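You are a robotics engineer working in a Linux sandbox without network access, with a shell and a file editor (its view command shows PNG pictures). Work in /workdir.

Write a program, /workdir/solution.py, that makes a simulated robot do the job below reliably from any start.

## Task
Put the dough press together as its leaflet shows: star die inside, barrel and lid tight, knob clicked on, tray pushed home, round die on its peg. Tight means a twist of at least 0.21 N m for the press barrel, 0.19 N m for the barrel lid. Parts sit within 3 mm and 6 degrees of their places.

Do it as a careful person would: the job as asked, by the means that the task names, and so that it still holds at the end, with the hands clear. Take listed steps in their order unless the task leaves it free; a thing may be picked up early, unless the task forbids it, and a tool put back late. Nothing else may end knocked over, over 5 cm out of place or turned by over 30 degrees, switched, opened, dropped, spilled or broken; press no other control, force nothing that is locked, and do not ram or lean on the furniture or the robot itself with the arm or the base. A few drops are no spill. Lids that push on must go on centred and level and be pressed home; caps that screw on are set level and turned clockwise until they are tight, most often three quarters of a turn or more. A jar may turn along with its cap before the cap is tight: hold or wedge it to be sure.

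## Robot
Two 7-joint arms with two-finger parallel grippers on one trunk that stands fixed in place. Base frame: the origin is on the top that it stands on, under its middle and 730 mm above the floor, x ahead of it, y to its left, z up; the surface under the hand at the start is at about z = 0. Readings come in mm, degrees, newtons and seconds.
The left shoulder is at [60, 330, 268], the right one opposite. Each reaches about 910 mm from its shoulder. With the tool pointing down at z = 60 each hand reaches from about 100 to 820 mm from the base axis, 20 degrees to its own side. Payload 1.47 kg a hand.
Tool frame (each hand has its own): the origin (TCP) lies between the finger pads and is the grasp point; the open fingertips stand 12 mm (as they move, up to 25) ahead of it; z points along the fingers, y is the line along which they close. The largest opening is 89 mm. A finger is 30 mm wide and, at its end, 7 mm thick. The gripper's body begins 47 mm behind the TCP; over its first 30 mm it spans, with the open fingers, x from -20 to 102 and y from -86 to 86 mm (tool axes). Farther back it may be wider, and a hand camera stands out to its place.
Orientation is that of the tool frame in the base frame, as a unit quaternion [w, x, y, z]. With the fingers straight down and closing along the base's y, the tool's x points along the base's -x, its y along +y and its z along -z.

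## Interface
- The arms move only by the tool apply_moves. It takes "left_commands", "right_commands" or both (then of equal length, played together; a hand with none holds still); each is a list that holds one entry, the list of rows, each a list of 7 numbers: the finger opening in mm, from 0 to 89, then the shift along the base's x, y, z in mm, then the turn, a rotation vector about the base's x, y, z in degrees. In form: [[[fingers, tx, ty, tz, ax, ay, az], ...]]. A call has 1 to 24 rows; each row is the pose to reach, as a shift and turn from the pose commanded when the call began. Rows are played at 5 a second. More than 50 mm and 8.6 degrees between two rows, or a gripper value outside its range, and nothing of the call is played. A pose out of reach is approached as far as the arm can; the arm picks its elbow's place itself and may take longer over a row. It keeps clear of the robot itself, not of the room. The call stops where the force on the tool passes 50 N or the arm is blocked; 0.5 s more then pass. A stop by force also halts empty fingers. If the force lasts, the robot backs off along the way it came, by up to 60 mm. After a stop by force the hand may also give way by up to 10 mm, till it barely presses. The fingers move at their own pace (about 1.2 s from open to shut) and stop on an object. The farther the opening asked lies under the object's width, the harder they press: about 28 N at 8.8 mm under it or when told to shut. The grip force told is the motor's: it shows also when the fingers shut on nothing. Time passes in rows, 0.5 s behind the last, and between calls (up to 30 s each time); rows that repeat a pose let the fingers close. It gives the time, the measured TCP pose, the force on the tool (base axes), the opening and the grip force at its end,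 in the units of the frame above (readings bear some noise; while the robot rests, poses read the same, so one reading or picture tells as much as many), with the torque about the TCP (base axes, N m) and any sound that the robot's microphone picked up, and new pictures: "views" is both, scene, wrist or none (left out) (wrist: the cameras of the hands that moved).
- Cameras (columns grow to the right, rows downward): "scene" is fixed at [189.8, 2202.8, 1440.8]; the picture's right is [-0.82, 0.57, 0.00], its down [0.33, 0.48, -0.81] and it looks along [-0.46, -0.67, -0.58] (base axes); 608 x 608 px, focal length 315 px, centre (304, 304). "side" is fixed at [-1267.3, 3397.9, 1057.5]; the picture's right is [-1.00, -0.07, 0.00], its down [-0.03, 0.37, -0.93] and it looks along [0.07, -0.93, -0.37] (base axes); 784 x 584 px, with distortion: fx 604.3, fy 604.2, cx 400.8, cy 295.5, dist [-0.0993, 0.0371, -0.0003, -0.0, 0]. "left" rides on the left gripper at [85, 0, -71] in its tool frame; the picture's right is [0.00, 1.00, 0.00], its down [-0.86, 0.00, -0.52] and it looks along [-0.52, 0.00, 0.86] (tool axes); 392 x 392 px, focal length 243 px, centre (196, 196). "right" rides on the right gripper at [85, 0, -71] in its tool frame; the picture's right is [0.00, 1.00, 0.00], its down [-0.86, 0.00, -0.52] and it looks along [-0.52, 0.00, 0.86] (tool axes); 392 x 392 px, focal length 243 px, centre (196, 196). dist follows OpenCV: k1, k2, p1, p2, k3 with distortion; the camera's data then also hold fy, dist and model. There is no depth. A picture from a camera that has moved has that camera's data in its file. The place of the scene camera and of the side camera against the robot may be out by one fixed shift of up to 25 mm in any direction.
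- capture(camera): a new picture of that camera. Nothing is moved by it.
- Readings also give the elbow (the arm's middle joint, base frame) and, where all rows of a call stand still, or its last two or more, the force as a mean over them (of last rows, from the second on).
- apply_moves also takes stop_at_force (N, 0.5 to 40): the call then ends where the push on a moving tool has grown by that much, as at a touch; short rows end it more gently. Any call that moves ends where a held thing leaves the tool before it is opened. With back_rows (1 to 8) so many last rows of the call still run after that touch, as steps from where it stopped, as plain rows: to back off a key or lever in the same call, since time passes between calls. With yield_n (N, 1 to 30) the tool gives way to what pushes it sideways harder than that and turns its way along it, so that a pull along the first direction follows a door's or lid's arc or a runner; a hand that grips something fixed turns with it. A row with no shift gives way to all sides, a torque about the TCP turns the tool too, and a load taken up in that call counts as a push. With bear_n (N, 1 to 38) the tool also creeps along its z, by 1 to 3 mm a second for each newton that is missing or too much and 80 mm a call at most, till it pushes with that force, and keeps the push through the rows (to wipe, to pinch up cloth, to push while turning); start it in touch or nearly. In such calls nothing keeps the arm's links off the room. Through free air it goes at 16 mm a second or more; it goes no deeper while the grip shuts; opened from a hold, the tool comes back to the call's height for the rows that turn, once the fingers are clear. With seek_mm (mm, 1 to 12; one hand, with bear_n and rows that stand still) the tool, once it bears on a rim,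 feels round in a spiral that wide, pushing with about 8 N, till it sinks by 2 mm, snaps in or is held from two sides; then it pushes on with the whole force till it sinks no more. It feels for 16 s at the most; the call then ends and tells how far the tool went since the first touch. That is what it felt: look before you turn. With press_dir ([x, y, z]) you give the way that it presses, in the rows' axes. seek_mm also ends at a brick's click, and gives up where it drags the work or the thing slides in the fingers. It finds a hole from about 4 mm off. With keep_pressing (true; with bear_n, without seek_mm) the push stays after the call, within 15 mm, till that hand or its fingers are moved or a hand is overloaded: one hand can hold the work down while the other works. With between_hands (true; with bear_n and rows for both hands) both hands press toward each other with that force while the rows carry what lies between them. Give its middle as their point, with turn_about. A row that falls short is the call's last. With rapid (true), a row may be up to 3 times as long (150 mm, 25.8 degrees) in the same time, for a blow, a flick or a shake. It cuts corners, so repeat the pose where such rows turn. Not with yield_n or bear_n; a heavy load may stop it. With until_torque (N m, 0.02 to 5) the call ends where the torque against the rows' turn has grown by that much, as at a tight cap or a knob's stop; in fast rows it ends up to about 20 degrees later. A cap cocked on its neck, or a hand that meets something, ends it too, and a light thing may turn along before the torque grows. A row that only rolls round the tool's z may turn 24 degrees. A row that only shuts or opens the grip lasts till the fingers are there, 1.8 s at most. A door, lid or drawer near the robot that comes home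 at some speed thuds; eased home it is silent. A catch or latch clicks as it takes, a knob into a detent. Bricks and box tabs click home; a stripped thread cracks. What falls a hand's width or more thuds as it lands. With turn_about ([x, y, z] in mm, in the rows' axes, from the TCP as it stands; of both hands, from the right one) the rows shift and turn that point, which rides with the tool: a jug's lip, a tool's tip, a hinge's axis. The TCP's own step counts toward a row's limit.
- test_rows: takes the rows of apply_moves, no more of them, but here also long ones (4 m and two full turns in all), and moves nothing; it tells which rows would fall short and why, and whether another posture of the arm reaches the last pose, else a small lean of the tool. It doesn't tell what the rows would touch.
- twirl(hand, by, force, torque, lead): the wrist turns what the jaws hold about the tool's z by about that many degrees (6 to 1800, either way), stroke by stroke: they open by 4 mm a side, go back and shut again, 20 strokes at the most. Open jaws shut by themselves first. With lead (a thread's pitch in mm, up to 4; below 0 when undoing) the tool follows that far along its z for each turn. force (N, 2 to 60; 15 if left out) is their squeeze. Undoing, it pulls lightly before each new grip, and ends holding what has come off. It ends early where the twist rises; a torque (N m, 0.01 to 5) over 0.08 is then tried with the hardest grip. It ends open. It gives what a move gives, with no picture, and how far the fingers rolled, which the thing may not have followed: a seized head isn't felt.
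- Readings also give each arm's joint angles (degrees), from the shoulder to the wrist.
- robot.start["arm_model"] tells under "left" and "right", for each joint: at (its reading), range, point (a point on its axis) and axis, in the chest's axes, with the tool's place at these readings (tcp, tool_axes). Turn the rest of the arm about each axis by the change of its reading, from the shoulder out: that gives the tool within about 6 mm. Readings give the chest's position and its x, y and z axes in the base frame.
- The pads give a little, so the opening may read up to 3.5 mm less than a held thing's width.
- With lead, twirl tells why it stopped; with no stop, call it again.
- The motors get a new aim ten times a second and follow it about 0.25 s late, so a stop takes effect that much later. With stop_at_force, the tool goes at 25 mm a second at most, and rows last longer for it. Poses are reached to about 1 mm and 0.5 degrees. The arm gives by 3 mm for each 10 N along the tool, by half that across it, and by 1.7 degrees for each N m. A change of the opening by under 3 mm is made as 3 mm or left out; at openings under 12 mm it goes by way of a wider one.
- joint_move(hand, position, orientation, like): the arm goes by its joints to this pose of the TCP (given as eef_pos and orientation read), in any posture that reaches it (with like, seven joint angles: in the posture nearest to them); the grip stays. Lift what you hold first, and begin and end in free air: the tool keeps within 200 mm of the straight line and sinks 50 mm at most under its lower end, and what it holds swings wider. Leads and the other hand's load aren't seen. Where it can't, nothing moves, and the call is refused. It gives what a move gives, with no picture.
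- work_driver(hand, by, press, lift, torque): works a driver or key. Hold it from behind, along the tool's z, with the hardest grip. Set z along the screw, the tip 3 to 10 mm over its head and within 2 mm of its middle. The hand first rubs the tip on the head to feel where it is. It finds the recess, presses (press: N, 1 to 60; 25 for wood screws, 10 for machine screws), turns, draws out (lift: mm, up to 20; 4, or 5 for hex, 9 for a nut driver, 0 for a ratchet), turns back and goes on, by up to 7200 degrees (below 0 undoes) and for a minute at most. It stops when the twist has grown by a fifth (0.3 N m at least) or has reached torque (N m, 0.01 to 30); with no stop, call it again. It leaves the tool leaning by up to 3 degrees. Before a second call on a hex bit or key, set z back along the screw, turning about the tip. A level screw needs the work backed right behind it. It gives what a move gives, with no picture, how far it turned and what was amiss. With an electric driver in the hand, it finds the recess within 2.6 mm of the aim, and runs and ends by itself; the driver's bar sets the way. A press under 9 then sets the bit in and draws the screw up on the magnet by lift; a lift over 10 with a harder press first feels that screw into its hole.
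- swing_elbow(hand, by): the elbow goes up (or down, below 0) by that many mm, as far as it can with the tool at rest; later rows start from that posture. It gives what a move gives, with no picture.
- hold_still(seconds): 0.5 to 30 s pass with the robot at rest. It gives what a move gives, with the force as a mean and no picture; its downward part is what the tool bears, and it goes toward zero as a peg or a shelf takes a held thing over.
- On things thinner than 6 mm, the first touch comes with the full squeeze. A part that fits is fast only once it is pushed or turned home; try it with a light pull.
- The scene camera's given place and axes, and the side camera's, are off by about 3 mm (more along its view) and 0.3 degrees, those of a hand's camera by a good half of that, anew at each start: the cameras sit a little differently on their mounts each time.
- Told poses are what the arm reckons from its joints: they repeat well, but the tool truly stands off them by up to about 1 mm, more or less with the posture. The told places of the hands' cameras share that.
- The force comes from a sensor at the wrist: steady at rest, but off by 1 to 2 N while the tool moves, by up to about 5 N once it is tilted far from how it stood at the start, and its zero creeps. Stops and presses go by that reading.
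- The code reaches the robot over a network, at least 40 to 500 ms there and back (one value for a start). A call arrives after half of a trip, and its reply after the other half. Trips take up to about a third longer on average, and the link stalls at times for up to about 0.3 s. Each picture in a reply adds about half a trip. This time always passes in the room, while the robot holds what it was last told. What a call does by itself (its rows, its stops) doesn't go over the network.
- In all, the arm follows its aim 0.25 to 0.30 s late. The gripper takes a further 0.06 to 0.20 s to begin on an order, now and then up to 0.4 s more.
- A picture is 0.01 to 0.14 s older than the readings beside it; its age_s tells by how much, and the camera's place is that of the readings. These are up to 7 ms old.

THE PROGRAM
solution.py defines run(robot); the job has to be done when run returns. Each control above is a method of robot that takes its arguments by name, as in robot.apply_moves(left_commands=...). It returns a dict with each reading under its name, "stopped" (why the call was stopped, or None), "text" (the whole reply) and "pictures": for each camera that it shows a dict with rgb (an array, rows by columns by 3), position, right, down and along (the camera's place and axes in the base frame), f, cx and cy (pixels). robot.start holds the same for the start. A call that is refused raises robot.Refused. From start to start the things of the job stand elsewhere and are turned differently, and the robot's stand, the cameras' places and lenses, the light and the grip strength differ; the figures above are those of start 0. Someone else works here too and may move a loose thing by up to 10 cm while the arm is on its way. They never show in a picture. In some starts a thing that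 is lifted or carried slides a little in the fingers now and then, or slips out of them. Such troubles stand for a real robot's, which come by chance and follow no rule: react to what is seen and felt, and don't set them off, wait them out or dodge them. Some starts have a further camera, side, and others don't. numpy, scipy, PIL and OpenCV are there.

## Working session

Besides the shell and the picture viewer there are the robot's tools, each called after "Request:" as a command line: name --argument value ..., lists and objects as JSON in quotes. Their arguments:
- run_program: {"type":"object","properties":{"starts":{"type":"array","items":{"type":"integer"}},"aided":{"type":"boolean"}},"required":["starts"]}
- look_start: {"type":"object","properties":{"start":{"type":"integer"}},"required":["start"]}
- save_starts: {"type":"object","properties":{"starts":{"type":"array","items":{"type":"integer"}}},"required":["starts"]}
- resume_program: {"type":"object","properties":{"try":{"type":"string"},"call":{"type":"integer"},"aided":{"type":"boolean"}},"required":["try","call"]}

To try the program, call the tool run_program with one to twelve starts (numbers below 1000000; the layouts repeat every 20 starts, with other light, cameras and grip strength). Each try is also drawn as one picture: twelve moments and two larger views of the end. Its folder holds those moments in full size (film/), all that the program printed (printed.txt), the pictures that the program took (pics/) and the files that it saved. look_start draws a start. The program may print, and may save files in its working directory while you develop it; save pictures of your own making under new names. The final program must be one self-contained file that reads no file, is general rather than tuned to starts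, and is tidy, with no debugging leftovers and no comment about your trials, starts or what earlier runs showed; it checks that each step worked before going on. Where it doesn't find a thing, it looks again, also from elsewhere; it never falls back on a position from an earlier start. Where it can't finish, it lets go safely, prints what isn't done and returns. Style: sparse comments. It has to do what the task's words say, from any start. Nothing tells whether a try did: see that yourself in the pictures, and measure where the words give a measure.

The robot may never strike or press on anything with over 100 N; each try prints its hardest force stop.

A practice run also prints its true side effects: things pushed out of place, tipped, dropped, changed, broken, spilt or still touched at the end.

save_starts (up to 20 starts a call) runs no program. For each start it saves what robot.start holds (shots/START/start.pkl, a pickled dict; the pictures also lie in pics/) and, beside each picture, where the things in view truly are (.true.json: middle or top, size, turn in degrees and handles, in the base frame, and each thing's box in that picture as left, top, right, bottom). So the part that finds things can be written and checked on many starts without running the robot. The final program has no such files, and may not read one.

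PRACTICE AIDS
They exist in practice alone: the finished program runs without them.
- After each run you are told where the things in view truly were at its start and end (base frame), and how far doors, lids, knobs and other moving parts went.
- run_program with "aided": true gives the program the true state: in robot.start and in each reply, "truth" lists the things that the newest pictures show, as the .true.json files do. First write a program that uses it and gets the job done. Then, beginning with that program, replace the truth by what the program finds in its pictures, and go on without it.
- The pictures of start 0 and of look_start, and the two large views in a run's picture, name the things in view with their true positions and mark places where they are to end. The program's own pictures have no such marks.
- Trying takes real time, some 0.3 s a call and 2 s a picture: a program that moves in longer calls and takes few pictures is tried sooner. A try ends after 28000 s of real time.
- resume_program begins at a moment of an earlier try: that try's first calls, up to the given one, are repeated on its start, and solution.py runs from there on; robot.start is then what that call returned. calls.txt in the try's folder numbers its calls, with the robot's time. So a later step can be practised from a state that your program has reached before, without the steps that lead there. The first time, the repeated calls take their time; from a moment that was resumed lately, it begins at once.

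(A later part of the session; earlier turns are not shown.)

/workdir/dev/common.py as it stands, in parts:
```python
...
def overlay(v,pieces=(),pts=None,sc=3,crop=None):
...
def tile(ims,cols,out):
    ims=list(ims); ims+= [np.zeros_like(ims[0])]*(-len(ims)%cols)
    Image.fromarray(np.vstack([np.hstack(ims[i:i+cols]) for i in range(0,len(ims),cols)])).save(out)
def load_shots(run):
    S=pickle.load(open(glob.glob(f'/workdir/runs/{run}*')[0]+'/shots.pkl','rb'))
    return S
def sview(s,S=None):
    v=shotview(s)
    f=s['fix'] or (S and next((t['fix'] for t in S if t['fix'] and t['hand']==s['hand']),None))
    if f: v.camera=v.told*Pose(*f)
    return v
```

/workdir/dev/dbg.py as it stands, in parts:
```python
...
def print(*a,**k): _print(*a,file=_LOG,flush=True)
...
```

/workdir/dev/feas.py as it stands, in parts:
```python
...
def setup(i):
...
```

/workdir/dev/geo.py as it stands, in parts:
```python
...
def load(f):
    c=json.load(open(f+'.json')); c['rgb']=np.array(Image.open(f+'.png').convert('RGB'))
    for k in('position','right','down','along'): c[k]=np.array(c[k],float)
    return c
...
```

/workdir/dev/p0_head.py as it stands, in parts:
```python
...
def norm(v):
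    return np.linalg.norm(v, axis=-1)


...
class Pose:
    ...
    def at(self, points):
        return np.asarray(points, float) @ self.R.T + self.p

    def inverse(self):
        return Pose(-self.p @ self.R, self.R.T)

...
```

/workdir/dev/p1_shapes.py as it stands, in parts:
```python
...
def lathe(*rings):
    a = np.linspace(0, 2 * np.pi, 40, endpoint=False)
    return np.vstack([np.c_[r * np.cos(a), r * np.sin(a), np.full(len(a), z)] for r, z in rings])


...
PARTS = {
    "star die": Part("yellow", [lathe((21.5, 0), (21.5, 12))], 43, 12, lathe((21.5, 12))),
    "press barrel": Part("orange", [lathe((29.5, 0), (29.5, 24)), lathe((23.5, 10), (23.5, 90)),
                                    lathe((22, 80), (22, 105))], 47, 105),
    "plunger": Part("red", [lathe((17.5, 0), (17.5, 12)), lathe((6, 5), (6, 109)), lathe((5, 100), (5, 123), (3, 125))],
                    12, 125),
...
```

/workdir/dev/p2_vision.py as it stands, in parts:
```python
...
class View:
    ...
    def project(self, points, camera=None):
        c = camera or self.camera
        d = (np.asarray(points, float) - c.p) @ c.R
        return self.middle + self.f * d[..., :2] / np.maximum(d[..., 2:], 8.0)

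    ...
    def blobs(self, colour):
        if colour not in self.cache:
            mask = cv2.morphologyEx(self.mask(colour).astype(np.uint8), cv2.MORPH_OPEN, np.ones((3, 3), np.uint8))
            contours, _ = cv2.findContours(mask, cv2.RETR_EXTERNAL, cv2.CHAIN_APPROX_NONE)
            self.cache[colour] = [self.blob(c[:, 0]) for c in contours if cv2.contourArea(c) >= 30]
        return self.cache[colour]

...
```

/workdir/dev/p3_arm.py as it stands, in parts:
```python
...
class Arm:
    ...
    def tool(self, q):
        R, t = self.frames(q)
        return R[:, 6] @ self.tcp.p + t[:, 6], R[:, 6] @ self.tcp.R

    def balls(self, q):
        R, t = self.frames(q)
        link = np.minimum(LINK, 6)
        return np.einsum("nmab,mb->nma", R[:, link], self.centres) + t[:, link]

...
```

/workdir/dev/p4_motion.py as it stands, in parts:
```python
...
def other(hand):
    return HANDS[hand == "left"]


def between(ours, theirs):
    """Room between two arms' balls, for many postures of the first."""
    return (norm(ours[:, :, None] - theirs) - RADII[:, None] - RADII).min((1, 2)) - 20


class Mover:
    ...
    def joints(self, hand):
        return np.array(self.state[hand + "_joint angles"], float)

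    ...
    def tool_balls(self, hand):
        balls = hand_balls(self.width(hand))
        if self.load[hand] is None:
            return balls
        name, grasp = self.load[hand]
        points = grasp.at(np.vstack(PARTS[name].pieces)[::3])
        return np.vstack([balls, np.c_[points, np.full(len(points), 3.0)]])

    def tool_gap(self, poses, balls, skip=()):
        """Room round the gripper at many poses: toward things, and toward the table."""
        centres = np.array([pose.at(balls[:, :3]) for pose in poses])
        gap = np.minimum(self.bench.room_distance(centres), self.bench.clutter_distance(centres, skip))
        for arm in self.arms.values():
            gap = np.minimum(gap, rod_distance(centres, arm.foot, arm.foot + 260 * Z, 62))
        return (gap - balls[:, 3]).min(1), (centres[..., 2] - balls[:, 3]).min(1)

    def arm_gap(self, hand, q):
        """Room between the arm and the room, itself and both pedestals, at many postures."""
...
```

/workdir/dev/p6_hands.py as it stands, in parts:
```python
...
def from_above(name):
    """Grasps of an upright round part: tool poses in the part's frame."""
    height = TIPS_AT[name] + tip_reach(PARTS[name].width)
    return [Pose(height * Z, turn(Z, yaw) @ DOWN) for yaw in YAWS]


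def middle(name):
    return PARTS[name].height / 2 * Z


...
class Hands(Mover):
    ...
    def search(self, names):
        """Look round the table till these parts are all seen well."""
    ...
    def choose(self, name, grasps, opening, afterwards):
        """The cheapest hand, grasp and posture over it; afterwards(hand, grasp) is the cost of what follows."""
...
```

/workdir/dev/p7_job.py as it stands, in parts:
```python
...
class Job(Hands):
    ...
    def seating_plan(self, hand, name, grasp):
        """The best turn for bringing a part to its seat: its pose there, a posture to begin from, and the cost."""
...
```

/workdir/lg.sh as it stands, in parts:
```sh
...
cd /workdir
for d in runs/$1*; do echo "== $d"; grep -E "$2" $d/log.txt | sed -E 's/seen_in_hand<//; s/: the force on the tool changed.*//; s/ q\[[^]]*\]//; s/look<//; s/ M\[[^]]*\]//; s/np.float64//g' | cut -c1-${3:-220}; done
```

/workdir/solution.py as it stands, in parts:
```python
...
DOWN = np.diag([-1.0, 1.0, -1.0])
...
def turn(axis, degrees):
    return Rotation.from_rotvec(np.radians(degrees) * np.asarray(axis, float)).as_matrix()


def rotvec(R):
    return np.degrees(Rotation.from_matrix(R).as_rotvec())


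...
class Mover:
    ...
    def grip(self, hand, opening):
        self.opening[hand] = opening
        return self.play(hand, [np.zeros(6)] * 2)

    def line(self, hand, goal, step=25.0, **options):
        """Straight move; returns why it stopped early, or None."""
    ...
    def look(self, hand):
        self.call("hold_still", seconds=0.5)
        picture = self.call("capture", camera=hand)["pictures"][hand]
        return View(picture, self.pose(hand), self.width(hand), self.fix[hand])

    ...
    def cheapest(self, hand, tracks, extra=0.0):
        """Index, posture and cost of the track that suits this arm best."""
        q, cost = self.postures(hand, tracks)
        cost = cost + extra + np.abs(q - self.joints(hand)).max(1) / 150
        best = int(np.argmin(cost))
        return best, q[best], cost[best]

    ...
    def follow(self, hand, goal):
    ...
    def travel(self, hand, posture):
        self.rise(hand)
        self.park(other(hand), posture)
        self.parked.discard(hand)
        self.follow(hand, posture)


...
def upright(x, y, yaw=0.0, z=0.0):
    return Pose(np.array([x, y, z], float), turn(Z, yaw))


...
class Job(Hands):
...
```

```bash
cd /workdir; cat > /tmp/a.py <<'E'
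exec(open('/workdir/dev/common.py').read())
c=[]
for r in ['010_start9','010_start12','010_start11','010_start15','010_start17']:
    S=load_shots(r)
    for k,s in enumerate(S):
        v=Pose(np.array(s['position']),np.array([s['right'],s['down'],s['along']]).T)
        d=(np.array([0,0,60])-v.p)@v.R
        if d[2]>50 and np.abs(d[:2]/d[2]).max()<0.55: c.append((r,k,v.p.round(),d[2].round()))
print(len(c))
pick=c[::max(1,len(c)//6)][:6]; ims=[]
for r,k,p,d in pick:
    print(r,k,p,d); S=load_shots(r); v=sview(S[k],S)
    ims.append(overlay(v,[lathe((55,0),(55,1)),lathe((55,90),(55,91))],sc=1.4 if 0 else 1))
tile([cv2.resize(np.ascontiguousarray(i),None,fx=1.3,fy=1.3) for i in ims],3,'/workdir/v/a.png')
E
python3 /tmp/a.py
```

```text
49
010_start9 16 [ 392. -433.  197.] 544.0
010_start9 52 [403.  52. 309.] 422.0
010_start12 17 [ 277. -424.  197.] 508.0
010_start12 47 [192. -64. 120.] 195.0
010_start17 17 [227.  61. 188.] 254.0
010_start17 25 [205.  88.  98.] 211.0
```

View /workdir/v/a.png

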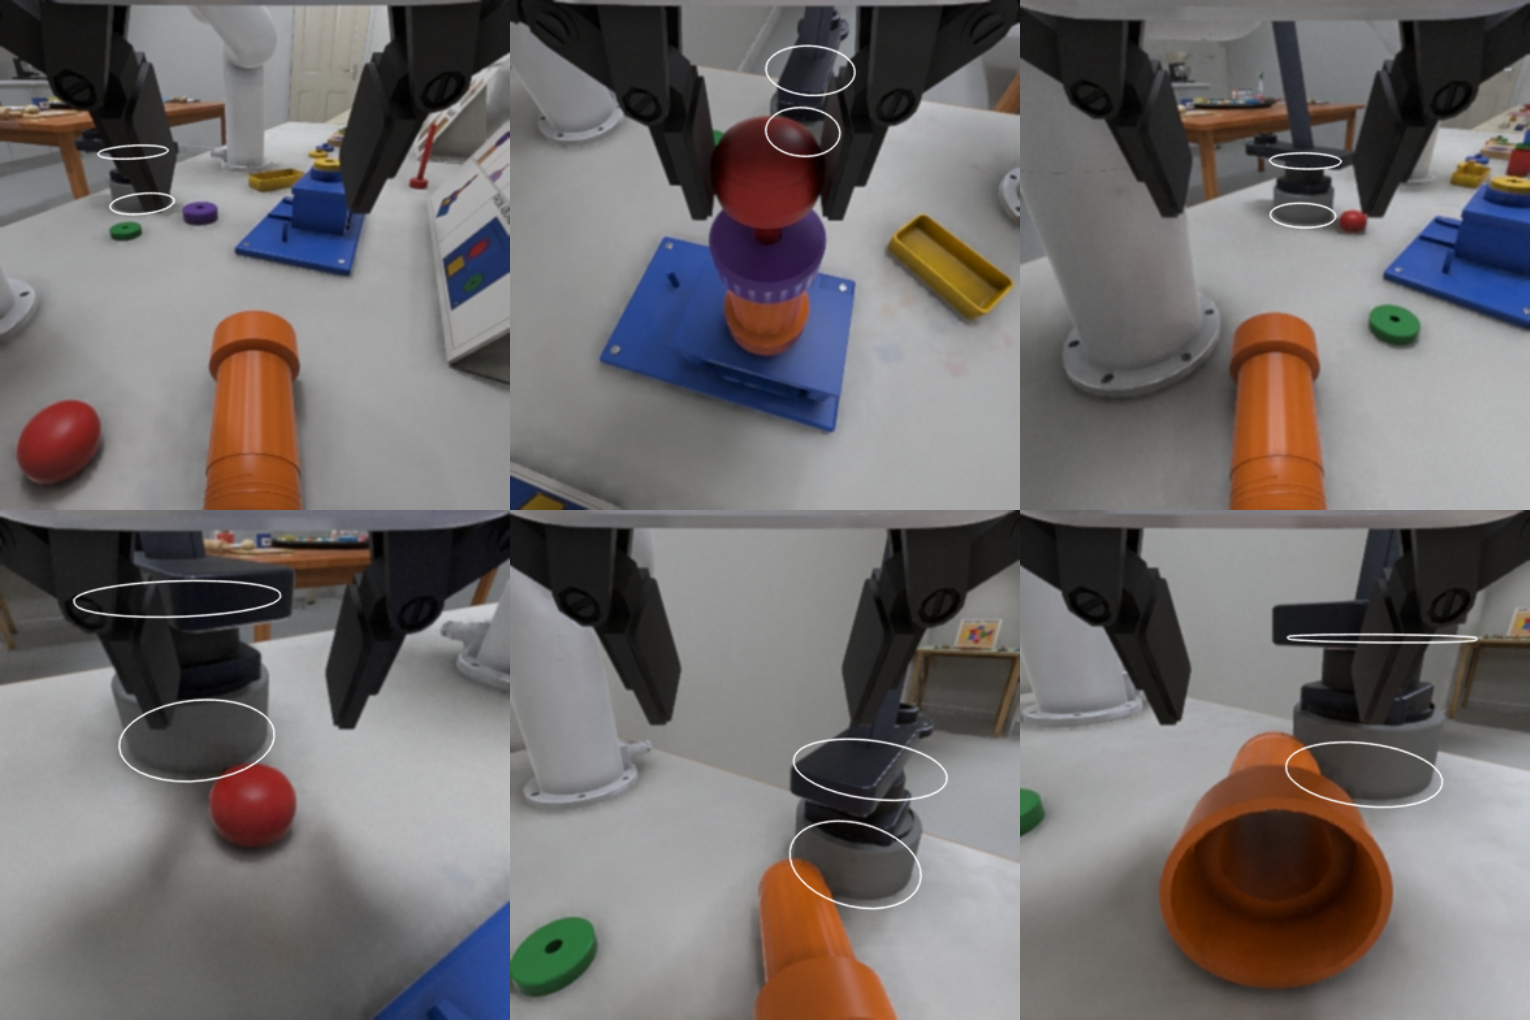

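```bash
cd /workdir; cat > exp.sh <<'E'
#!/bin/bash
# exp.sh FILE : program + debug + an experiment that redefines _run
cd /workdir; cat dev/p[0-9]_*.py dev/dbg.py dev/$1 > solution.py; python3 -m py_compile solution.py && echo ok
E
chmod +x exp.sh; cat > dev/x1.py <<'E'

def _run(robot):
    job=Job(robot); job.bench.stand=upright(370,30)
    def probe(hand,poses):
        a=job.aim[hand]
        rows=[[float(v) for v in (job.opening[hand],*(p.p-a.p),*rotvec(p.R@a.R.T))] for p in poses]
        return robot.test_rows(**{hand+'_commands':[rows]})
    job.grip('left',56)
    first=True
    for lean,yaw in ((20,0),(0,0),(0,180),(0,90),(-15,0),(30,0)):
        R=turn(Z,yaw)@turn(Y,-lean)@DOWN
        _,q,c=job.cheapest('left',[[Pose(np.array([250.,30,260]),R)]]); job.travel('left',q)
        for y in (30,-20,80):
            out=[]
            for z in (37,49,70,110,160):
                r=probe('left',[Pose(np.array([260.,y,z]),R)]+[Pose(np.array([x,y,z*1.]),R) for x in (200,150,100,50)])
                if first: print({k:v for k,v in r.items() if k!='pictures'}); first=False
                import re
                m=re.findall(r'row (\d+): (.*?); short by ([\d.]+)',r['text'])
                out.append((z,[0,260,200,150,100,50][int(m[0][0])]+float(m[0][2]),m[0][1][-12:]) if m else (z,None))
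            print('GUARD',lean,yaw,y,out)
    # hand-over
    job.grip('left',56); job.grip('right',74)
    RL=np.array([Z,X*1.,-Y]).T; RL[:,1]=np.cross(RL[:,2],RL[:,0])
    RR=np.array([-X,Z,Y]).T; RR[:,1]=np.cross(RR[:,2],RR[:,0])
    P=np.array([280.,0,380])
    _,ql,cl=job.cheapest('left',[[Pose(P+[0,15,0],RL)]])
    _,qr,cr=job.cheapest('right',[[Pose(P+[0,-150,0],RR),Pose(P+[0,-15,0],RR)]])
    print(ql,cl,qr,cr)
    job.travel('left',ql); job.follow('right',qr)
    r=probe('right',[Pose(P+[0,y,0],RR) for y in (-100,-70,-50,-30,-15,0)]); print(r['text'])
    job.line('right',Pose(P+[0,-15,0],RR),step=10)
    job.look('right'); job.look('left')
E
./exp.sh x1.py
```

```text
ok
```

Request:
run_program --starts '[1]' --aided true

```text
start 1: the program ran to its end; ended at 69 s after 113 calls; force stops 0; side effects: none; picture: runs/011_start1/film.png
truly, at the start (base frame, mm): star die middle [232.0, 148.0, 6.0], turned 115.0 degrees; plunger middle [121.0, 136.0, 63.0], turned -120.0 degrees; catch tray middle [380.0, 383.0, 13.0], turned -161.0 degrees; round die middle [207.0, -49.0, 6.0], turned -65.0 degrees; press barrel middle [194.0, -246.0, 27.0], turned 96.0 degrees; barrel lid middle [467.0, -141.0, 10.0], turned 87.0 degrees; palm knob middle [317.0, -187.0, 15.0], turned 164.0 degrees; dough press leaflet middle [624.0, 10.0, 133.0], turned -90.0 degrees
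truly, at the end (base frame, mm): star die middle [232.0, 148.0, 6.0], turned 115.0 degrees; plunger middle [121.0, 136.0, 63.0], turned -120.0 degrees; catch tray middle [380.0, 383.0, 13.0], turned -161.0 degrees; round die middle [207.0, -49.0, 6.0], turned -65.0 degrees; press barrel middle [194.0, -246.0, 27.0], turned 96.0 degrees; barrel lid middle [467.0, -141.0, 10.0], turned 87.0 degrees; palm knob middle [317.0, -187.0, 15.0], turned 164.0 degrees; dough press leaflet middle [624.0, 10.0, 133.0], turned -90.0 degrees
```

```bash
cd /workdir; d=$(ls -d runs/* | tail -1); grep -v "follow<" $d/log.txt | cut -c1-600
```

```text
1 t1.8 l grip<_run  p[344.4 186.2 373.1] tilt0.3 F[-0.2 -0.1  0. ] M[0.02, -0.03, 0.0] w56.1/0.1 q[52, -32, -17, 121, -9, 90, -143]
{'stopped': None, 'text': "left hand would fall short: row 3, 4, 5 (row 3: the arm would meet the robot's body; short by 9.0 mm and 0.0 degrees; no clear posture reaches the last pose from here)", 'left hand would fall short': "row 3, 4, 5 (row 3: the arm would meet the robot's body; short by 9.0 mm and 0.0 degrees; no clear posture reaches the last pose from here)", 'truth': [{'name': 'star die', 'centre': [232.0, 148.0, 6.0], 'size': [43.0, 43.0, 12.0], 'yaw': 115.0, 'tilt': 0, 'foot_top_z': [0.0, 12.0]}, {'name': 'plunger', 'centre': [121.0, 136.0, 63.0], 'size': [35.0, 35.0, 125.0], 'yaw':
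GUARD 20 0 30 [(37, 159.0, "robot's body"), (49, 158.0, "robot's body"), (70, 139.0, "robot's body"), (110, 126.0, "robot's body"), (160, 112.0, "robot's body")]
GUARD 20 0 -20 [(37, 163.0, "robot's body"), (49, 163.0, "robot's body"), (70, 145.0, "robot's body"), (110, 134.0, "robot's body"), (160, 122.0, "robot's body")]
GUARD 20 0 80 [(37, 59.0, "robot's body"), (49, 54.0, "robot's body"), (70, None), (110, None), (160, None)]
GUARD 0 0 30 [(37, 118.0, "robot's body"), (49, 108.0, "robot's body"), (70, 103.0, "robot's body"), (110, 92.0, "robot's body"), (160, 80.0, "robot's body")]
GUARD 0 0 -20 [(37, 119.0, "robot's body"), (49, 116.0, "robot's body"), (70, 111.0, "robot's body"), (110, 100.0, "robot's body"), (160, 88.0, "robot's body")]
GUARD 0 0 80 [(37, None), (49, None), (70, None), (110, None), (160, None)]
GUARD 0 180 30 [(37, 69.0, "robot's body"), (49, 69.0, "robot's body"), (70, 69.0, "robot's body"), (110, None), (160, None)]
GUARD 0 180 -20 [(37, 69.0, "robot's body"), (49, 69.0, "robot's body"), (70, 67.0, "robot's body"), (110, None), (160, None)]
GUARD 0 180 80 [(37, None), (49, None), (70, None), (110, None), (160, None)]
GUARD 0 90 30 [(37, 100.0, "robot's body"), (49, 92.0, "robot's body"), (70, 86.0, "robot's body"), (110, 66.0, "robot's body"), (160, None)]
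GUARD 0 90 -20 [(37, 105.0, "robot's body"), (49, 98.0, "robot's body"), (70, 88.0, "robot's body"), (110, 72.0, "robot's body"), (160, 59.0, "robot's body")]
GUARD 0 90 80 [(37, None), (49, None), (70, None), (110, None), (160, None)]
GUARD -15 0 30 [(37, 78.0, "robot's body"), (49, 75.0, "robot's body"), (70, 70.0, "robot's body"), (110, 61.0, "robot's body"), (160, None)]
GUARD -15 0 -20 [(37, 88.0, "robot's body"), (49, 84.0, "robot's body"), (70, 78.0, "robot's body"), (110, 69.0, "robot's body"), (160, 55.0, "robot's body")]
GUARD -15 0 80 [(37, None), (49, None), (70, None), (110, None), (160, None)]
GUARD 30 0 30 [(37, 172.0, "robot's body"), (49, 166.0, "robot's body"), (70, 166.0, "robot's body"), (110, 137.0, "robot's body"), (160, 125.0, "robot's body")]
GUARD 30 0 -20 [(37, 173.0, "robot's body"), (49, 169.0, "robot's body"), (70, 169.0, "robot's body"), (110, 147.0, "robot's body"), (160, 133.0, "robot's body")]
GUARD 30 0 80 [(37, 70.0, "robot's body"), (49, 64.0, "robot's body"), (70, None), (110, None), (160, None)]
11 t47.2 l grip<_run  p[249.8  30.  260.1] tilt30.0 F[0.6 0.5 0.4] M[-0.07, 0.09, -0.03] w56.1/0.1 q[72, -32, 1, 146, -33, 61, -91]
12 t48.8 r grip<_run  p[ 210.7 -435.1  480.5] tilt0.1 F[-0.1  0.2 -0.1] M[-0.03, 0.0, 0.0] w74.1/0.0 q[-36, -45, 0, 110, 0, 115, -120]
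[  23.8  -44.7    0.   163.1  101.8   69.2 -120.5] 4.126207983264183 [-23.5 -45.    0.  163.2  78.4 110.5 149.7] 7.9362280960727105
every row is in reach
18 t65.8 r line<_run  p[279.3 -14.7 380. ] tilt90.0 F[-1.3  0.3  3.6] M[-0.56, 0.02, -0.23] w74.1/0.1 q[-10, -51, 26, 164, 110, 93, 155]
20 shot0 right look<_run
22 shot1 left look<_run
cpu 1 calls 22
```

```bash
cd /workdir; for s in 010_start11 010_start12 010_start16 010_start17 009_start0 009_start3 009_start5; do echo == $s; grep HELD runs/$s/log.txt | sed -E 's/look<//; s/seen_in_hand<//; s/<.* HELD//; s/off.tool.//' | awk '{k=$5 $6; if(k!=last){printf "\n%s %s %s:", $1,$5,$6}; last=k; s=$0; sub(/.*\[/,"[",s); gsub(/ +/," ",s); sub(/ tilt /,"",s); sub(/ vs /,"/",s); printf " %s%s", ($4=="pick"?"P":""), s}' | cut -c1-260; echo; done; grep -A1 "slide_in<attempt {'stop_at_force': 3}" runs/010_start18/log.txt runs/009_start[046]/log.txt | cut -c1-330
```

```text
== 010_start11

47 star die: P[-0.1 -0.3 -0. ]0/0 [-0.1 -0.2 0.3]0/0 [-0.1 -1. 0.7]0/0 [-0.2 -1.1 0.1]0/0
76 press barrel: P[ 0.5 -0.6 0. ]95/95 [ 0.8 -0.7 0.7]94/95 P[ 1.8 0.9 -0.8]95/95 [ 0.7 1.2 -1.4]1/0 P[ 1.2 0.7 -0.5]0/0 [0.7 0.4 3.9]1/0 [0.3 0.3 3.9]1/0 [0.3 0.5 4. ]0/0 [0.5 0.2 3.5]0/1 [0.6 0.6 1.6]2/1 [1. 0.8 1.3]3/1 [1.2 0.6 0.8]4/0 P[ 0.7 0.9 -0.5]0/0 [
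209 plunger [: P[ 1.2 -0.6 -0.5]0/0 [ 1. -0.5 -0.2]0/0 [ 0.8 -0.5 -0.1]0/0 [ 0.4 -1. -0.2]1/0
240 barrel lid: P[-1.8 -0.8 -0. ]0/0 [-2.2 -0.2 -2.9]0/0 [-2.3 -0.5 -3.1]0/0 [-2.1 -0.2 -3. ]0/0
271 palm knob: P[-0.8 0.8 0. ]0/0 [-0.9 0.8 0.1]0/0 [-0.8 1. 0.1]0/0 [-0.4 0.8 0.4]0/0
329 catch tray: P[-2.3 -0.4 0.8]0/0 [-2.1 0. 1.3]0/0 [ 8.6 1.7 21.6]7/0

== 010_start12

58 star die: P[-0.2 -0.3 -0. ]0/0 [-0.3 -0.5 -0.1]0/0 [-0.3 -0.3 -0.2]0/0 [-0.4 0.4 -0.2]0/0
87 press barrel: P[ 1.6 0.7 -0.7]95/95 [ 1.5 -0.2 -1.6]0/0 P[ 0.1 -0. -0.5]0/0 [-0. 0. 0.3]0/0 [ 0.6 0. -0.4]0/0 [ 0.5 -0. 0. ]0/0
146 plunger [: P[ 2.3 0.2 -0.5]0/0 [ 2.3 0.1 -0.4]0/0
155 plunger [2.3: [2.3 0.1 0.5]0/0
161 plunger [: [ 2.3 -0.2 -0.3]1/0
178 barrel lid: P[-1.2 -0.3 -0. ]0/0 [-1.2 -0.7 0.2]0/0 [-1. 0.4 0.1]0/0 [-0.8 0. 0.3]0/0
230 palm knob: P[-0.7 0.1 0.3]0/0 [ 0.6 -0. -0.2]1/0 P[-0.4 -0.3 -0. ]0/0 [-0.5 -0.1 0.5]0/0 [-0.9 -0.3 0.3]0/0 [-1.2 0.4 0.6]0/0
296 catch tray: P[-1. -0.1 -0.7]0/0 [-4.9 -0.1 7.3]2/0 P[ 0.2 -0.4 0.1]0/0 [ 0.8 -0.2 0.2]0/0 P[0.7 0.3 0.3]0/0 [0.7 0. 0.2]0/0 P[0.7 0.5 0.3]0/0 [ 0.7 -0.2 0.8]0/0 P[0.8 0.2 0.3]0/0 [ 0.9 0.1 -0.2]0/0 P[0.8 0.1 0.3]0/0 [ 1. -0.4 -0. ]0/0 P[0.1 0.2 0. ]0/0 [1.

== 010_start16

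50 star die: P[-0.7 -0.1 -0. ]0/0 [-1.2 -0.5 -0.7]0/0 [-1.1 -0.6 -0.1]0/0 [-1.1 -0.7 -0.2]0/0
79 press barrel: P[ 1.3 0.3 -0.1]95/95 [ 0.6 0.7 -1.8]0/0 P[-0.6 0.4 -0.6]0/0 [ 0.3 -0. -0.2]0/0 [-0.1 0.1 -0.5]0/0 [-0.1 -0.2 0.1]0/0
139 plunger [: P[ 1.3 -0.8 -0.5]0/0
143 plunger [109.6: [109.6 -6.8 176.7]96/0

== 010_start17

63 star die: P[-1.7 -0.4 -0. ]0/0 [-1.6 -0.4 0.2]0/0 [-0.9 -0.2 -0. ]0/0 [-2. -0.8 -0. ]0/0
163 press barrel: P[ 0.8 0.2 -0.1]95/95 [-123.7 147.3 215.3]95/95

== 009_start0

51 star die: P[-0.3 0.5 -0. ]0/0 [0. 0.3 0.2]0/0 [-0.2 0.2 0.1]0/0 [-0.5 0.1 0.1]0/0
362 press barrel: P[-0.4 0.6 -0.2]95/95 [-1.2 -0.6 -1.1]0/0 P[ 1. -0.1 -0.5]0/0 [ 0.8 -0.6 0.2]0/0 [ 0.5 -0.6 -0.4]0/0 [ 0.9 -0.1 0.2]0/0
461 plunger [: P[ 2.5 -0.4 -0.5]0/0 [ 1.5 -0.6 7.5]1/0 [ 2.5 -0.5 8.6]1/0
476 plunger [1.8: [1.8 0.1 7.7]1/0
481 plunger [: [ 2. -1.3 6.5]2/0 [ 2.3 -0.5 5.2]2/0 [ 3.6 -0.7 3.7]1/0 [ 3.5 -0.6 5.8]1/0 P[ 2.1 -0.1 -0.5]0/0 [ 2.1 -0.7 -0.4]0/0 [ 2.3 -0.8 0. ]0/0
524 plunger [2.1: [2.1 0. 0.2]0/0
529 plunger [: [ 1.5 -0.6 -0.5]1/0
547 barrel lid: P[-1.8 0.7 -0. ]0/0 [-2.1 0.1 0.4]0/0 [-1.7 0.1 -0.2]0/0 [-1.8 0.1 0.2]0/0
581 palm knob: P[-1.8 -0.5 -0. ]0/0 [-2.4 -0.1 -0.3]0/0 [-1.9 0.1 0.4]0/0 [-1.9 -0.4 0.6]0/0
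620 catch tray: P[-2.9 0.9 1.1]0/0 [-3.4 0.6 0.9]0/0 [-3. 0.4 1.5]0/0 [-2.9 0.3 1.3]0/0
658 round die: P[-0.2 -0.4 0. ]0/0 P[-1.2 0.5 0. ]180/0 [-0.9 -0.6 -0.5]180/0 [-0.7 -0.7 0.3]180/0 [-1.8 -0.7 -0.3]180/0

== 009_start3

56 star die: P[-1.3 0.4 -0. ]0/0 [-1.6 0.5 0. ]0/0 [-1.9 -0. 0. ]0/0 [-1.8 0.1 -0.3]0/0 [-1.6 0.3 -0.1]0/1
91 press barrel: P[ 0.4 -0.4 -0.1]95/95 [ 0.7 -0.4 -0.6]3/0 P[-0.3 0.2 -0.5]0/0 [-1. -0.1 2.5]1/0 [0.1 0.2 2.9]1/0 [-0.3 -0.2 2.9]0/0 [-0.1 -0.3 2.4]0/1 [ 0.2 -0.5 2.2]0/1 [1. 0.2 1.4]2/2 [0.5 0.1 0.7]3/0 P[-1. 0.1 -0.5]0/0 [-0.6 -0.3 -0.4]0/0 [-1. -0.3 -0.1]0
196 plunger [: P[ 0.9 0.1 -0.5]0/0
201 plunger [0.4: [0.4 0. 0.5]0/0
204 plunger [: [ 0.4 0.7 -0.5]0/0 [ 0.6 0.1 -0.5]0/0
228 barrel lid: P[-0.3 -0.2 -0. ]0/0 [ 0.6 0.1 -0.2]0/0 [ 0. -0.4 -0.5]0/0 [ 0.7 0.1 -0.2]0/0 [ 0.5 0.2 -0.9]0/0
266 palm knob: P[-1.9 -0.5 1.4]0/0 [-2.1 -0.2 0.7]0/0 P[-1.9 -0.1 -0. ]0/0 [-2.4 0.2 0.4]0/0 [-1.9 -0.3 0.2]0/0 [-2. 0.4 -0. ]1/0
329 catch tray: P[-0.6 0. 0.2]0/0 [-1.3 0.5 0.4]0/0 [-1. 0.6 0.2]0/0 [-1.3 0.1 0.2]0/0
368 round die: P[-1.6 0.2 -0. ]0/0 [-1.7 -0.1 -0.9]0/0 [-1.7 0.1 -0.7]0/0 [-1.4 0.4 -0.8]0/0 [-1.5 -0.3 -0.5]0/1

== 009_start5

51 star die: P[-0.5 -0.7 0. ]0/0 [-0.7 -0.3 0.7]0/0 [-0.1 -0.3 0.1]0/0 [-0.3 -0.6 0.4]0/0
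83 press barrel: P[ 1. 0.1 -0.1]95/95 [0.4 0.1 2.1]0/0 P[ 0.1 -0.2 -0.5]0/0 [-0.5 -0.5 -0.2]0/0 [ 0.2 -0.2 0.1]0/0 [-0.1 -0. 0.5]0/0
142 plunger [: P[ 2. -0.6 -0.5]0/0
147 plunger [1.4: [1.4 0. 0.3]0/0
150 plunger [: [ 2. -0.4 -0.3]0/0 [ 1.4 -0.5 -0.3]1/0
175 barrel lid: P[-0.7 -0.5 0. ]0/0 [-0.8 0.1 0. ]0/0 [-1. 0.4 -0.8]0/0 [-0.8 0.2 -0.1]0/0
208 palm knob: P[-0.2 0.4 -0. ]0/0 [0.1 0.2 0.5]0/0 [ 0.3 -0. -0.1]0/0 [-0.7 -0.1 0.4]0/0
247 catch tray: P[-2. 0.5 0.7]0/0 [120.2 49.8 278. ]180/36 P[-3.3 0.2 1.9]180/0 [-2.3 0.4 2. ]180/0 [-2.2 0.6 2.2]180/0 [-2.5 -0.3 1. ]180/0

runs/010_start18/log.txt:281 t568.8 l line<slide_in<attempt {'stop_at_force': 3} p[194.6  29.   57. ] tilt20.0 F[-0.6 -0.4  0.5] M[0.06, -0.02, 0.02] w55.9/28.0 q[66, -8, 5, 160, -43, 28, -70] !! stopped in row 7 (left hand): the force on the tool changed by as much as was asked; the commanded pose now lies on the row's line, as
runs/010_start18/log.txt-FOOT catch tray [-132.3   -0.4   20.6]
--
runs/009_start0/log.txt:631 t1162.2 r line<slide_in<attempt {'stop_at_force': 3} p[213.1 -72.5  56.4] tilt20.4 F[ 0.7 -0.3  2.1] M[-0.01, 0.11, 0.01] w56.0/28.6 q[57, -14, 8, 167, -44, 24, -75] !! stopped in row 7 (right hand): the force on the tool changed by as much as was asked; the commanded pose now lies on the row's line, 
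runs/009_start0/log.txt-FOOT catch tray [-113.2   -0.1   19.7]
--
runs/009_start4/log.txt:252 t466.2 l line<slide_in<attempt {'stop_at_force': 3} p[209.3  29.4  56.9] tilt30.1 F[ 0.6 -0.4 -0.3] M[-0.03, 0.03, -0.05] w56.1/28.1 q[70, -5, 4, 158, -60, 33, -52] !! stopped in row 8 (left hand): the force on the tool changed by as much as was asked; the commanded pose now lies on the row's line, as
runs/009_start4/log.txt-FOOT catch tray [-113.8   -0.1   19.3]
--
runs/009_start6/log.txt:260 t534.1 l line<slide_in<attempt {'stop_at_force': 3} p[212.4  79.9  56. ] tilt20.0 F[ 0.6 -0.4 -0.9] M[0.05, 0.05, 0.01] w56.1/27.4 q[58, -16, 7, 169, -43, 24, -76] !! stopped in row 8 (left hand): the force on the tool changed by as much as was asked; the commanded pose now lies on the row's line, as 
runs/009_start6/log.txt-FOOT catch tray [-113.7   -0.3   18.8]
```

```bash
cd /workdir; cat > /tmp/a.py <<'E'
exec(open('/workdir/dev/common.py').read())
S=load_shots('010_start18'); st=upright(370,30)
ims=[]
def ortho(v,z,x0=-110,x1=10,y0=-60,y1=60,sc=4):
    xs,ys=np.meshgrid(np.arange(x0,x1,1/sc),np.arange(y0,y1,1/sc),indexing='ij')
    px=v.project(st.at(np.dstack([xs,ys,np.full(xs.shape,z)]))).astype(np.float32)
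    im=cv2.remap(v.rgb,px[...,0],px[...,1],cv2.INTER_CUBIC); im=np.clip(im*1.8,0,255).astype(np.uint8)
    for y in (-36,-29,29,36):
        for x in range(x0,x1,10): cv2.circle(im,(int((y-y0)*sc),int((x-x0)*sc)),1,(255,255,0) if x%50 else (255,0,0),-1)
    return np.ascontiguousarray(im[::-1,::-1])
c=[]
for r in ['010_start18','010_start19','009_start2','009_start4','009_start7','009_start8']:
    S=load_shots(r)
    for k,s in enumerate(S):
        p=np.array(s['position']); d=np.array([300,30,20])-p; a=d@np.array(s['along'])/norm(d)
        if a>0.85 and p[0]<300 and norm(d)<290 and 'slide_in' not in s['tag']: c.append((norm(d),r,k,p.round()))
c.sort(key=lambda c:c[0])
for d,r,k,p in c[:3]:
    print(d,r,k,p); S=load_shots(r); ims.append(ortho(sview(S[k],S),20))
S=load_shots('010_start18')
for k,s in enumerate(S):
    if 'check_hold<slide_in' in s['tag']: ims.append(cv2.resize(np.ascontiguousarray(overlay(sview(s,S),sc=2)),(480,480)))
tile(ims[:6],3,'/workdir/v/a.png')
E
python3 /tmp/a.py
```

```text
163.6359679288145 010_start19 14 [284.  29. 183.]
164.912734499189 009_start4 14 [287.   7. 183.]
165.48262748699636 010_start18 14 [287.  52. 184.]
```

View /workdir/v/a.png

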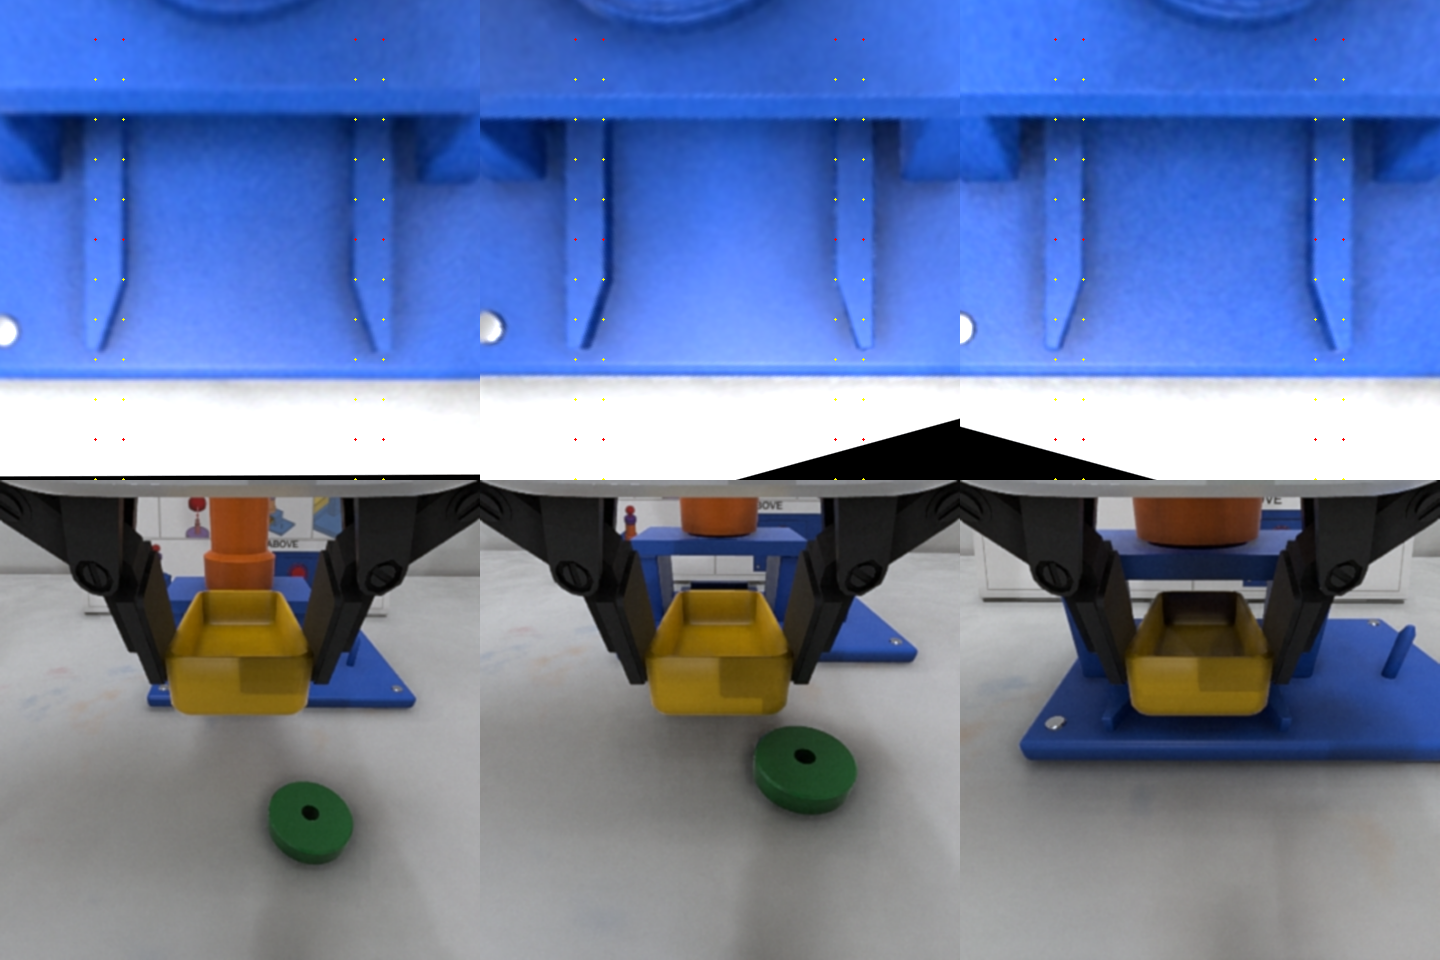

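```bash
cd /workdir; for s in 13 18; do grep -B4 -m1 "no clear way" runs/010_start$s/log.txt | sed -E 's/ F\[.* w/ w/' | cut -c1-170; grep -A14 Traceback runs/010_start$s/log.txt | grep -oE "in \w+$" | tr '\n' ' '; echo; done; cat > /tmp/a.py <<'E'
exec(open('/workdir/dev/feas.py').read().split("if __name__")[0])
import re
def restore(run,i):
    j=setup(i); S=load_shots(run); s=S[-1]; j.bench.stand=Pose(*s['stand']); j.bench.parts={n:Pose(*p) for n,p in s['parts'].items()}
    for l in open(glob.glob(f'/workdir/runs/{run}*')[0]+'/log.txt'):
        m=re.search(r' t[\d.]+ ([lr]) .* w([\d.]+)/\S+ q(\[.*?\])',l)
        if m: h={'l':'left','r':'right'}[m[1]]; j.state[h+'_joint angles']=eval(m[3]); j.state[h+'_grip_width']=float(m[2])
    return j
for run,i,hand in (('010_start13',13,'right'),('010_start18',18,'left')):
    j=restore(run,i); g=from_above('round die')
    h,x,q=j.choose('round die',g,61,lambda h,x:j.seating_plan(h,'round die',x)[2])
    print(h,q,j.joints(h),j.joints(other(h)))
    Q=np.linspace(j.joints(h),q,12)
    th,tb=j.tool_gap([Pose(*p) for p in zip(*j.arms[h].tool(Q))],j.tool_balls(h))
    print(th.round(),(tb-125).round(),j.arm_gap(h,Q).round(),between(j.arms[h].balls(Q),j.arms[other(h)].balls(j.joints(other(h)))[0]).round(),sep='\n')
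E
python3 /tmp/a.py
```

```text
313 shot63 right look<leave<slide_in<attempt
SEEN catch tray {'name': 'catch tray', 'centre': [298.0, 81.0, 25.0], 'size': [56.0, 115.0, 26.0], 'yaw': 90.0, 'tilt': 0, 'foot_top_z': [12.0, 38.0]}
314 t710.1 r grip<pick<fetch<lower<drop_in  p[232.2  80.1 105.1] tilt19.9 w61.1/0.1 q[72, 4, 2, 137, -32, 38, -81]
315 t711.9 r line<go<rise<travel<pick  p[232.2  80.  173.6] tilt19.9 w61.1/0.1 q[72, -4, 3, 133, -26, 48, -88]
TROUBLE no clear way for the right arm
in run in run in attempt in drop_in in lower 
327 t646.9 r grip<let_go<set_down<move<clear_out  p[162.8  85.1  30.1] tilt21.7 w64.7/0.1 q[71, 26, 3, 117, 5, 59, 10]
328 t648.5 r line<go<set_down<move<clear_out  p[173.6 101.7  90.9] tilt21.7 w64.7/0.0 q[70, 22, 3, 110, 4, 69, 11]
329 t650.4 r grip<pick<fetch<lower<drop_in  p[173.4 101.8  92. ] tilt21.7 w60.8/0.1 q[70, 22, 3, 110, 4, 69, 11]
330 t652.3 r line<go<rise<travel<pick  p[173.3 102.4 174.2] tilt21.7 w60.8/0.3 q[69, 16, 4, 105, 4, 81, 12]
TROUBLE no clear way for the left arm
in run in run in attempt in drop_in in lower 
right [  9.62  36.34  55.    91.96 -31.45  68.46 -93.7 ] [ 72.  -4.   3. 133. -26.  48. -88.] [ 40. -45.   0. 110.   0. 115. -45.]
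[ 45.  30.  17.   6.  -7. -19. -20. -18. -18.  -0.  19.  32.]
[28. 24. 18. 11.  6.  1. -1. -2.  1.  7. 17. 30.]
[94. 95. 91. 79. 68. 59. 52. 49. 51. 59. 74. 97.]
[ 52.  37.  23.  13.   7.   6.  12.  24.  42.  65.  85. 114.]
missing star die
missing round dieTraceback (most recent call last):
  File "/tmp/a.py", line 11, in <module>
    h,x,q=j.choose('round die',g,61,lambda h,x:j.seating_plan(h,'round die',x)[2])
          ~~~~~~~~^^^^^^^^^^^^^^^^^^^^^^^^^^^^^^^^^^^^^^^^^^^^^^^^^^^^^^^^^^^^^^^^
  File "/workdir/dev/p6_hands.py", line 171, in choose
    q, cost = self.grasp_costs(hand, [self.bench.parts[name] * g for g in grasps], opening, (name,))
                                      ~~~~~~~~~~~~~~~~^^^^^^
KeyError: 'round die'
```

```bash
cd /workdir; cat > dev/mkdata.py <<'E'
exec(open('/workdir/dev/common.py').read())
D=[]
for d in sorted(glob.glob('/workdir/runs/009*')+glob.glob('/workdir/runs/010*')):
    S=pickle.load(open(d+'/shots.pkl','rb')); n=0
    for k,s in enumerate(S):
        if not s['truth']: continue
        s['run']=d.split('/')[-1]; s['k']=k
        s['fix']=s['fix'] or next((t['fix'] for t in S if t['fix'] and t['hand']==s['hand']),None)
        if k>95: continue
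        D.append(s)
pickle.dump(D,open('/workdir/dev/data.pkl','wb')); print(len(D))
E
rm dev/data6.pkl; python3 dev/mkdata.py; cat >> dev/common.py <<'E'
def true_pose(o):
    n=o['name']; c=np.array(o['centre'],float)
    if o['tilt']==0: return upright(c[0],c[1],o['yaw']+90,round(c[2]-PARTS[n].height/2-0.01))
def things(s): return {o['name']:o for o in s['truth'] or []}
E
cat > /tmp/a.py <<'E'
exec(open('/workdir/dev/common.py').read())
D=pickle.load(open('/workdir/dev/data.pkl','rb')); ims=[]
for n in ['plunger','barrel lid','palm knob','catch tray']:
    c=[]
    for s in D:
        o=things(s).get(n)
        if o and 'still_there' in s['tag'] and o['tilt']==0 and o['centre'][2]<70:
            P=true_pose(o); T=Pose(*s['pose']); l=T.inverse().at(P.at([0,0,PARTS[n].height*0.7]))
            if norm(l-[0,0,65])<45: c.append((s,P))
    for s,P in c[::max(1,len(c)//4)][:4]:
        v=sview(s); pts=np.vstack([b.outline for b in v.blobs(PARTS[n].colour)])
        ims.append(overlay(v,[P.at(p) for p in PARTS[n].pieces],pts,sc=2 if n in('plunger','catch tray') else 4,crop=(v.project(P.at(middle(n))),380)))
tile(ims,4,'/workdir/v/a.png')
E
python3 /tmp/a.py
```

```text
1269
```

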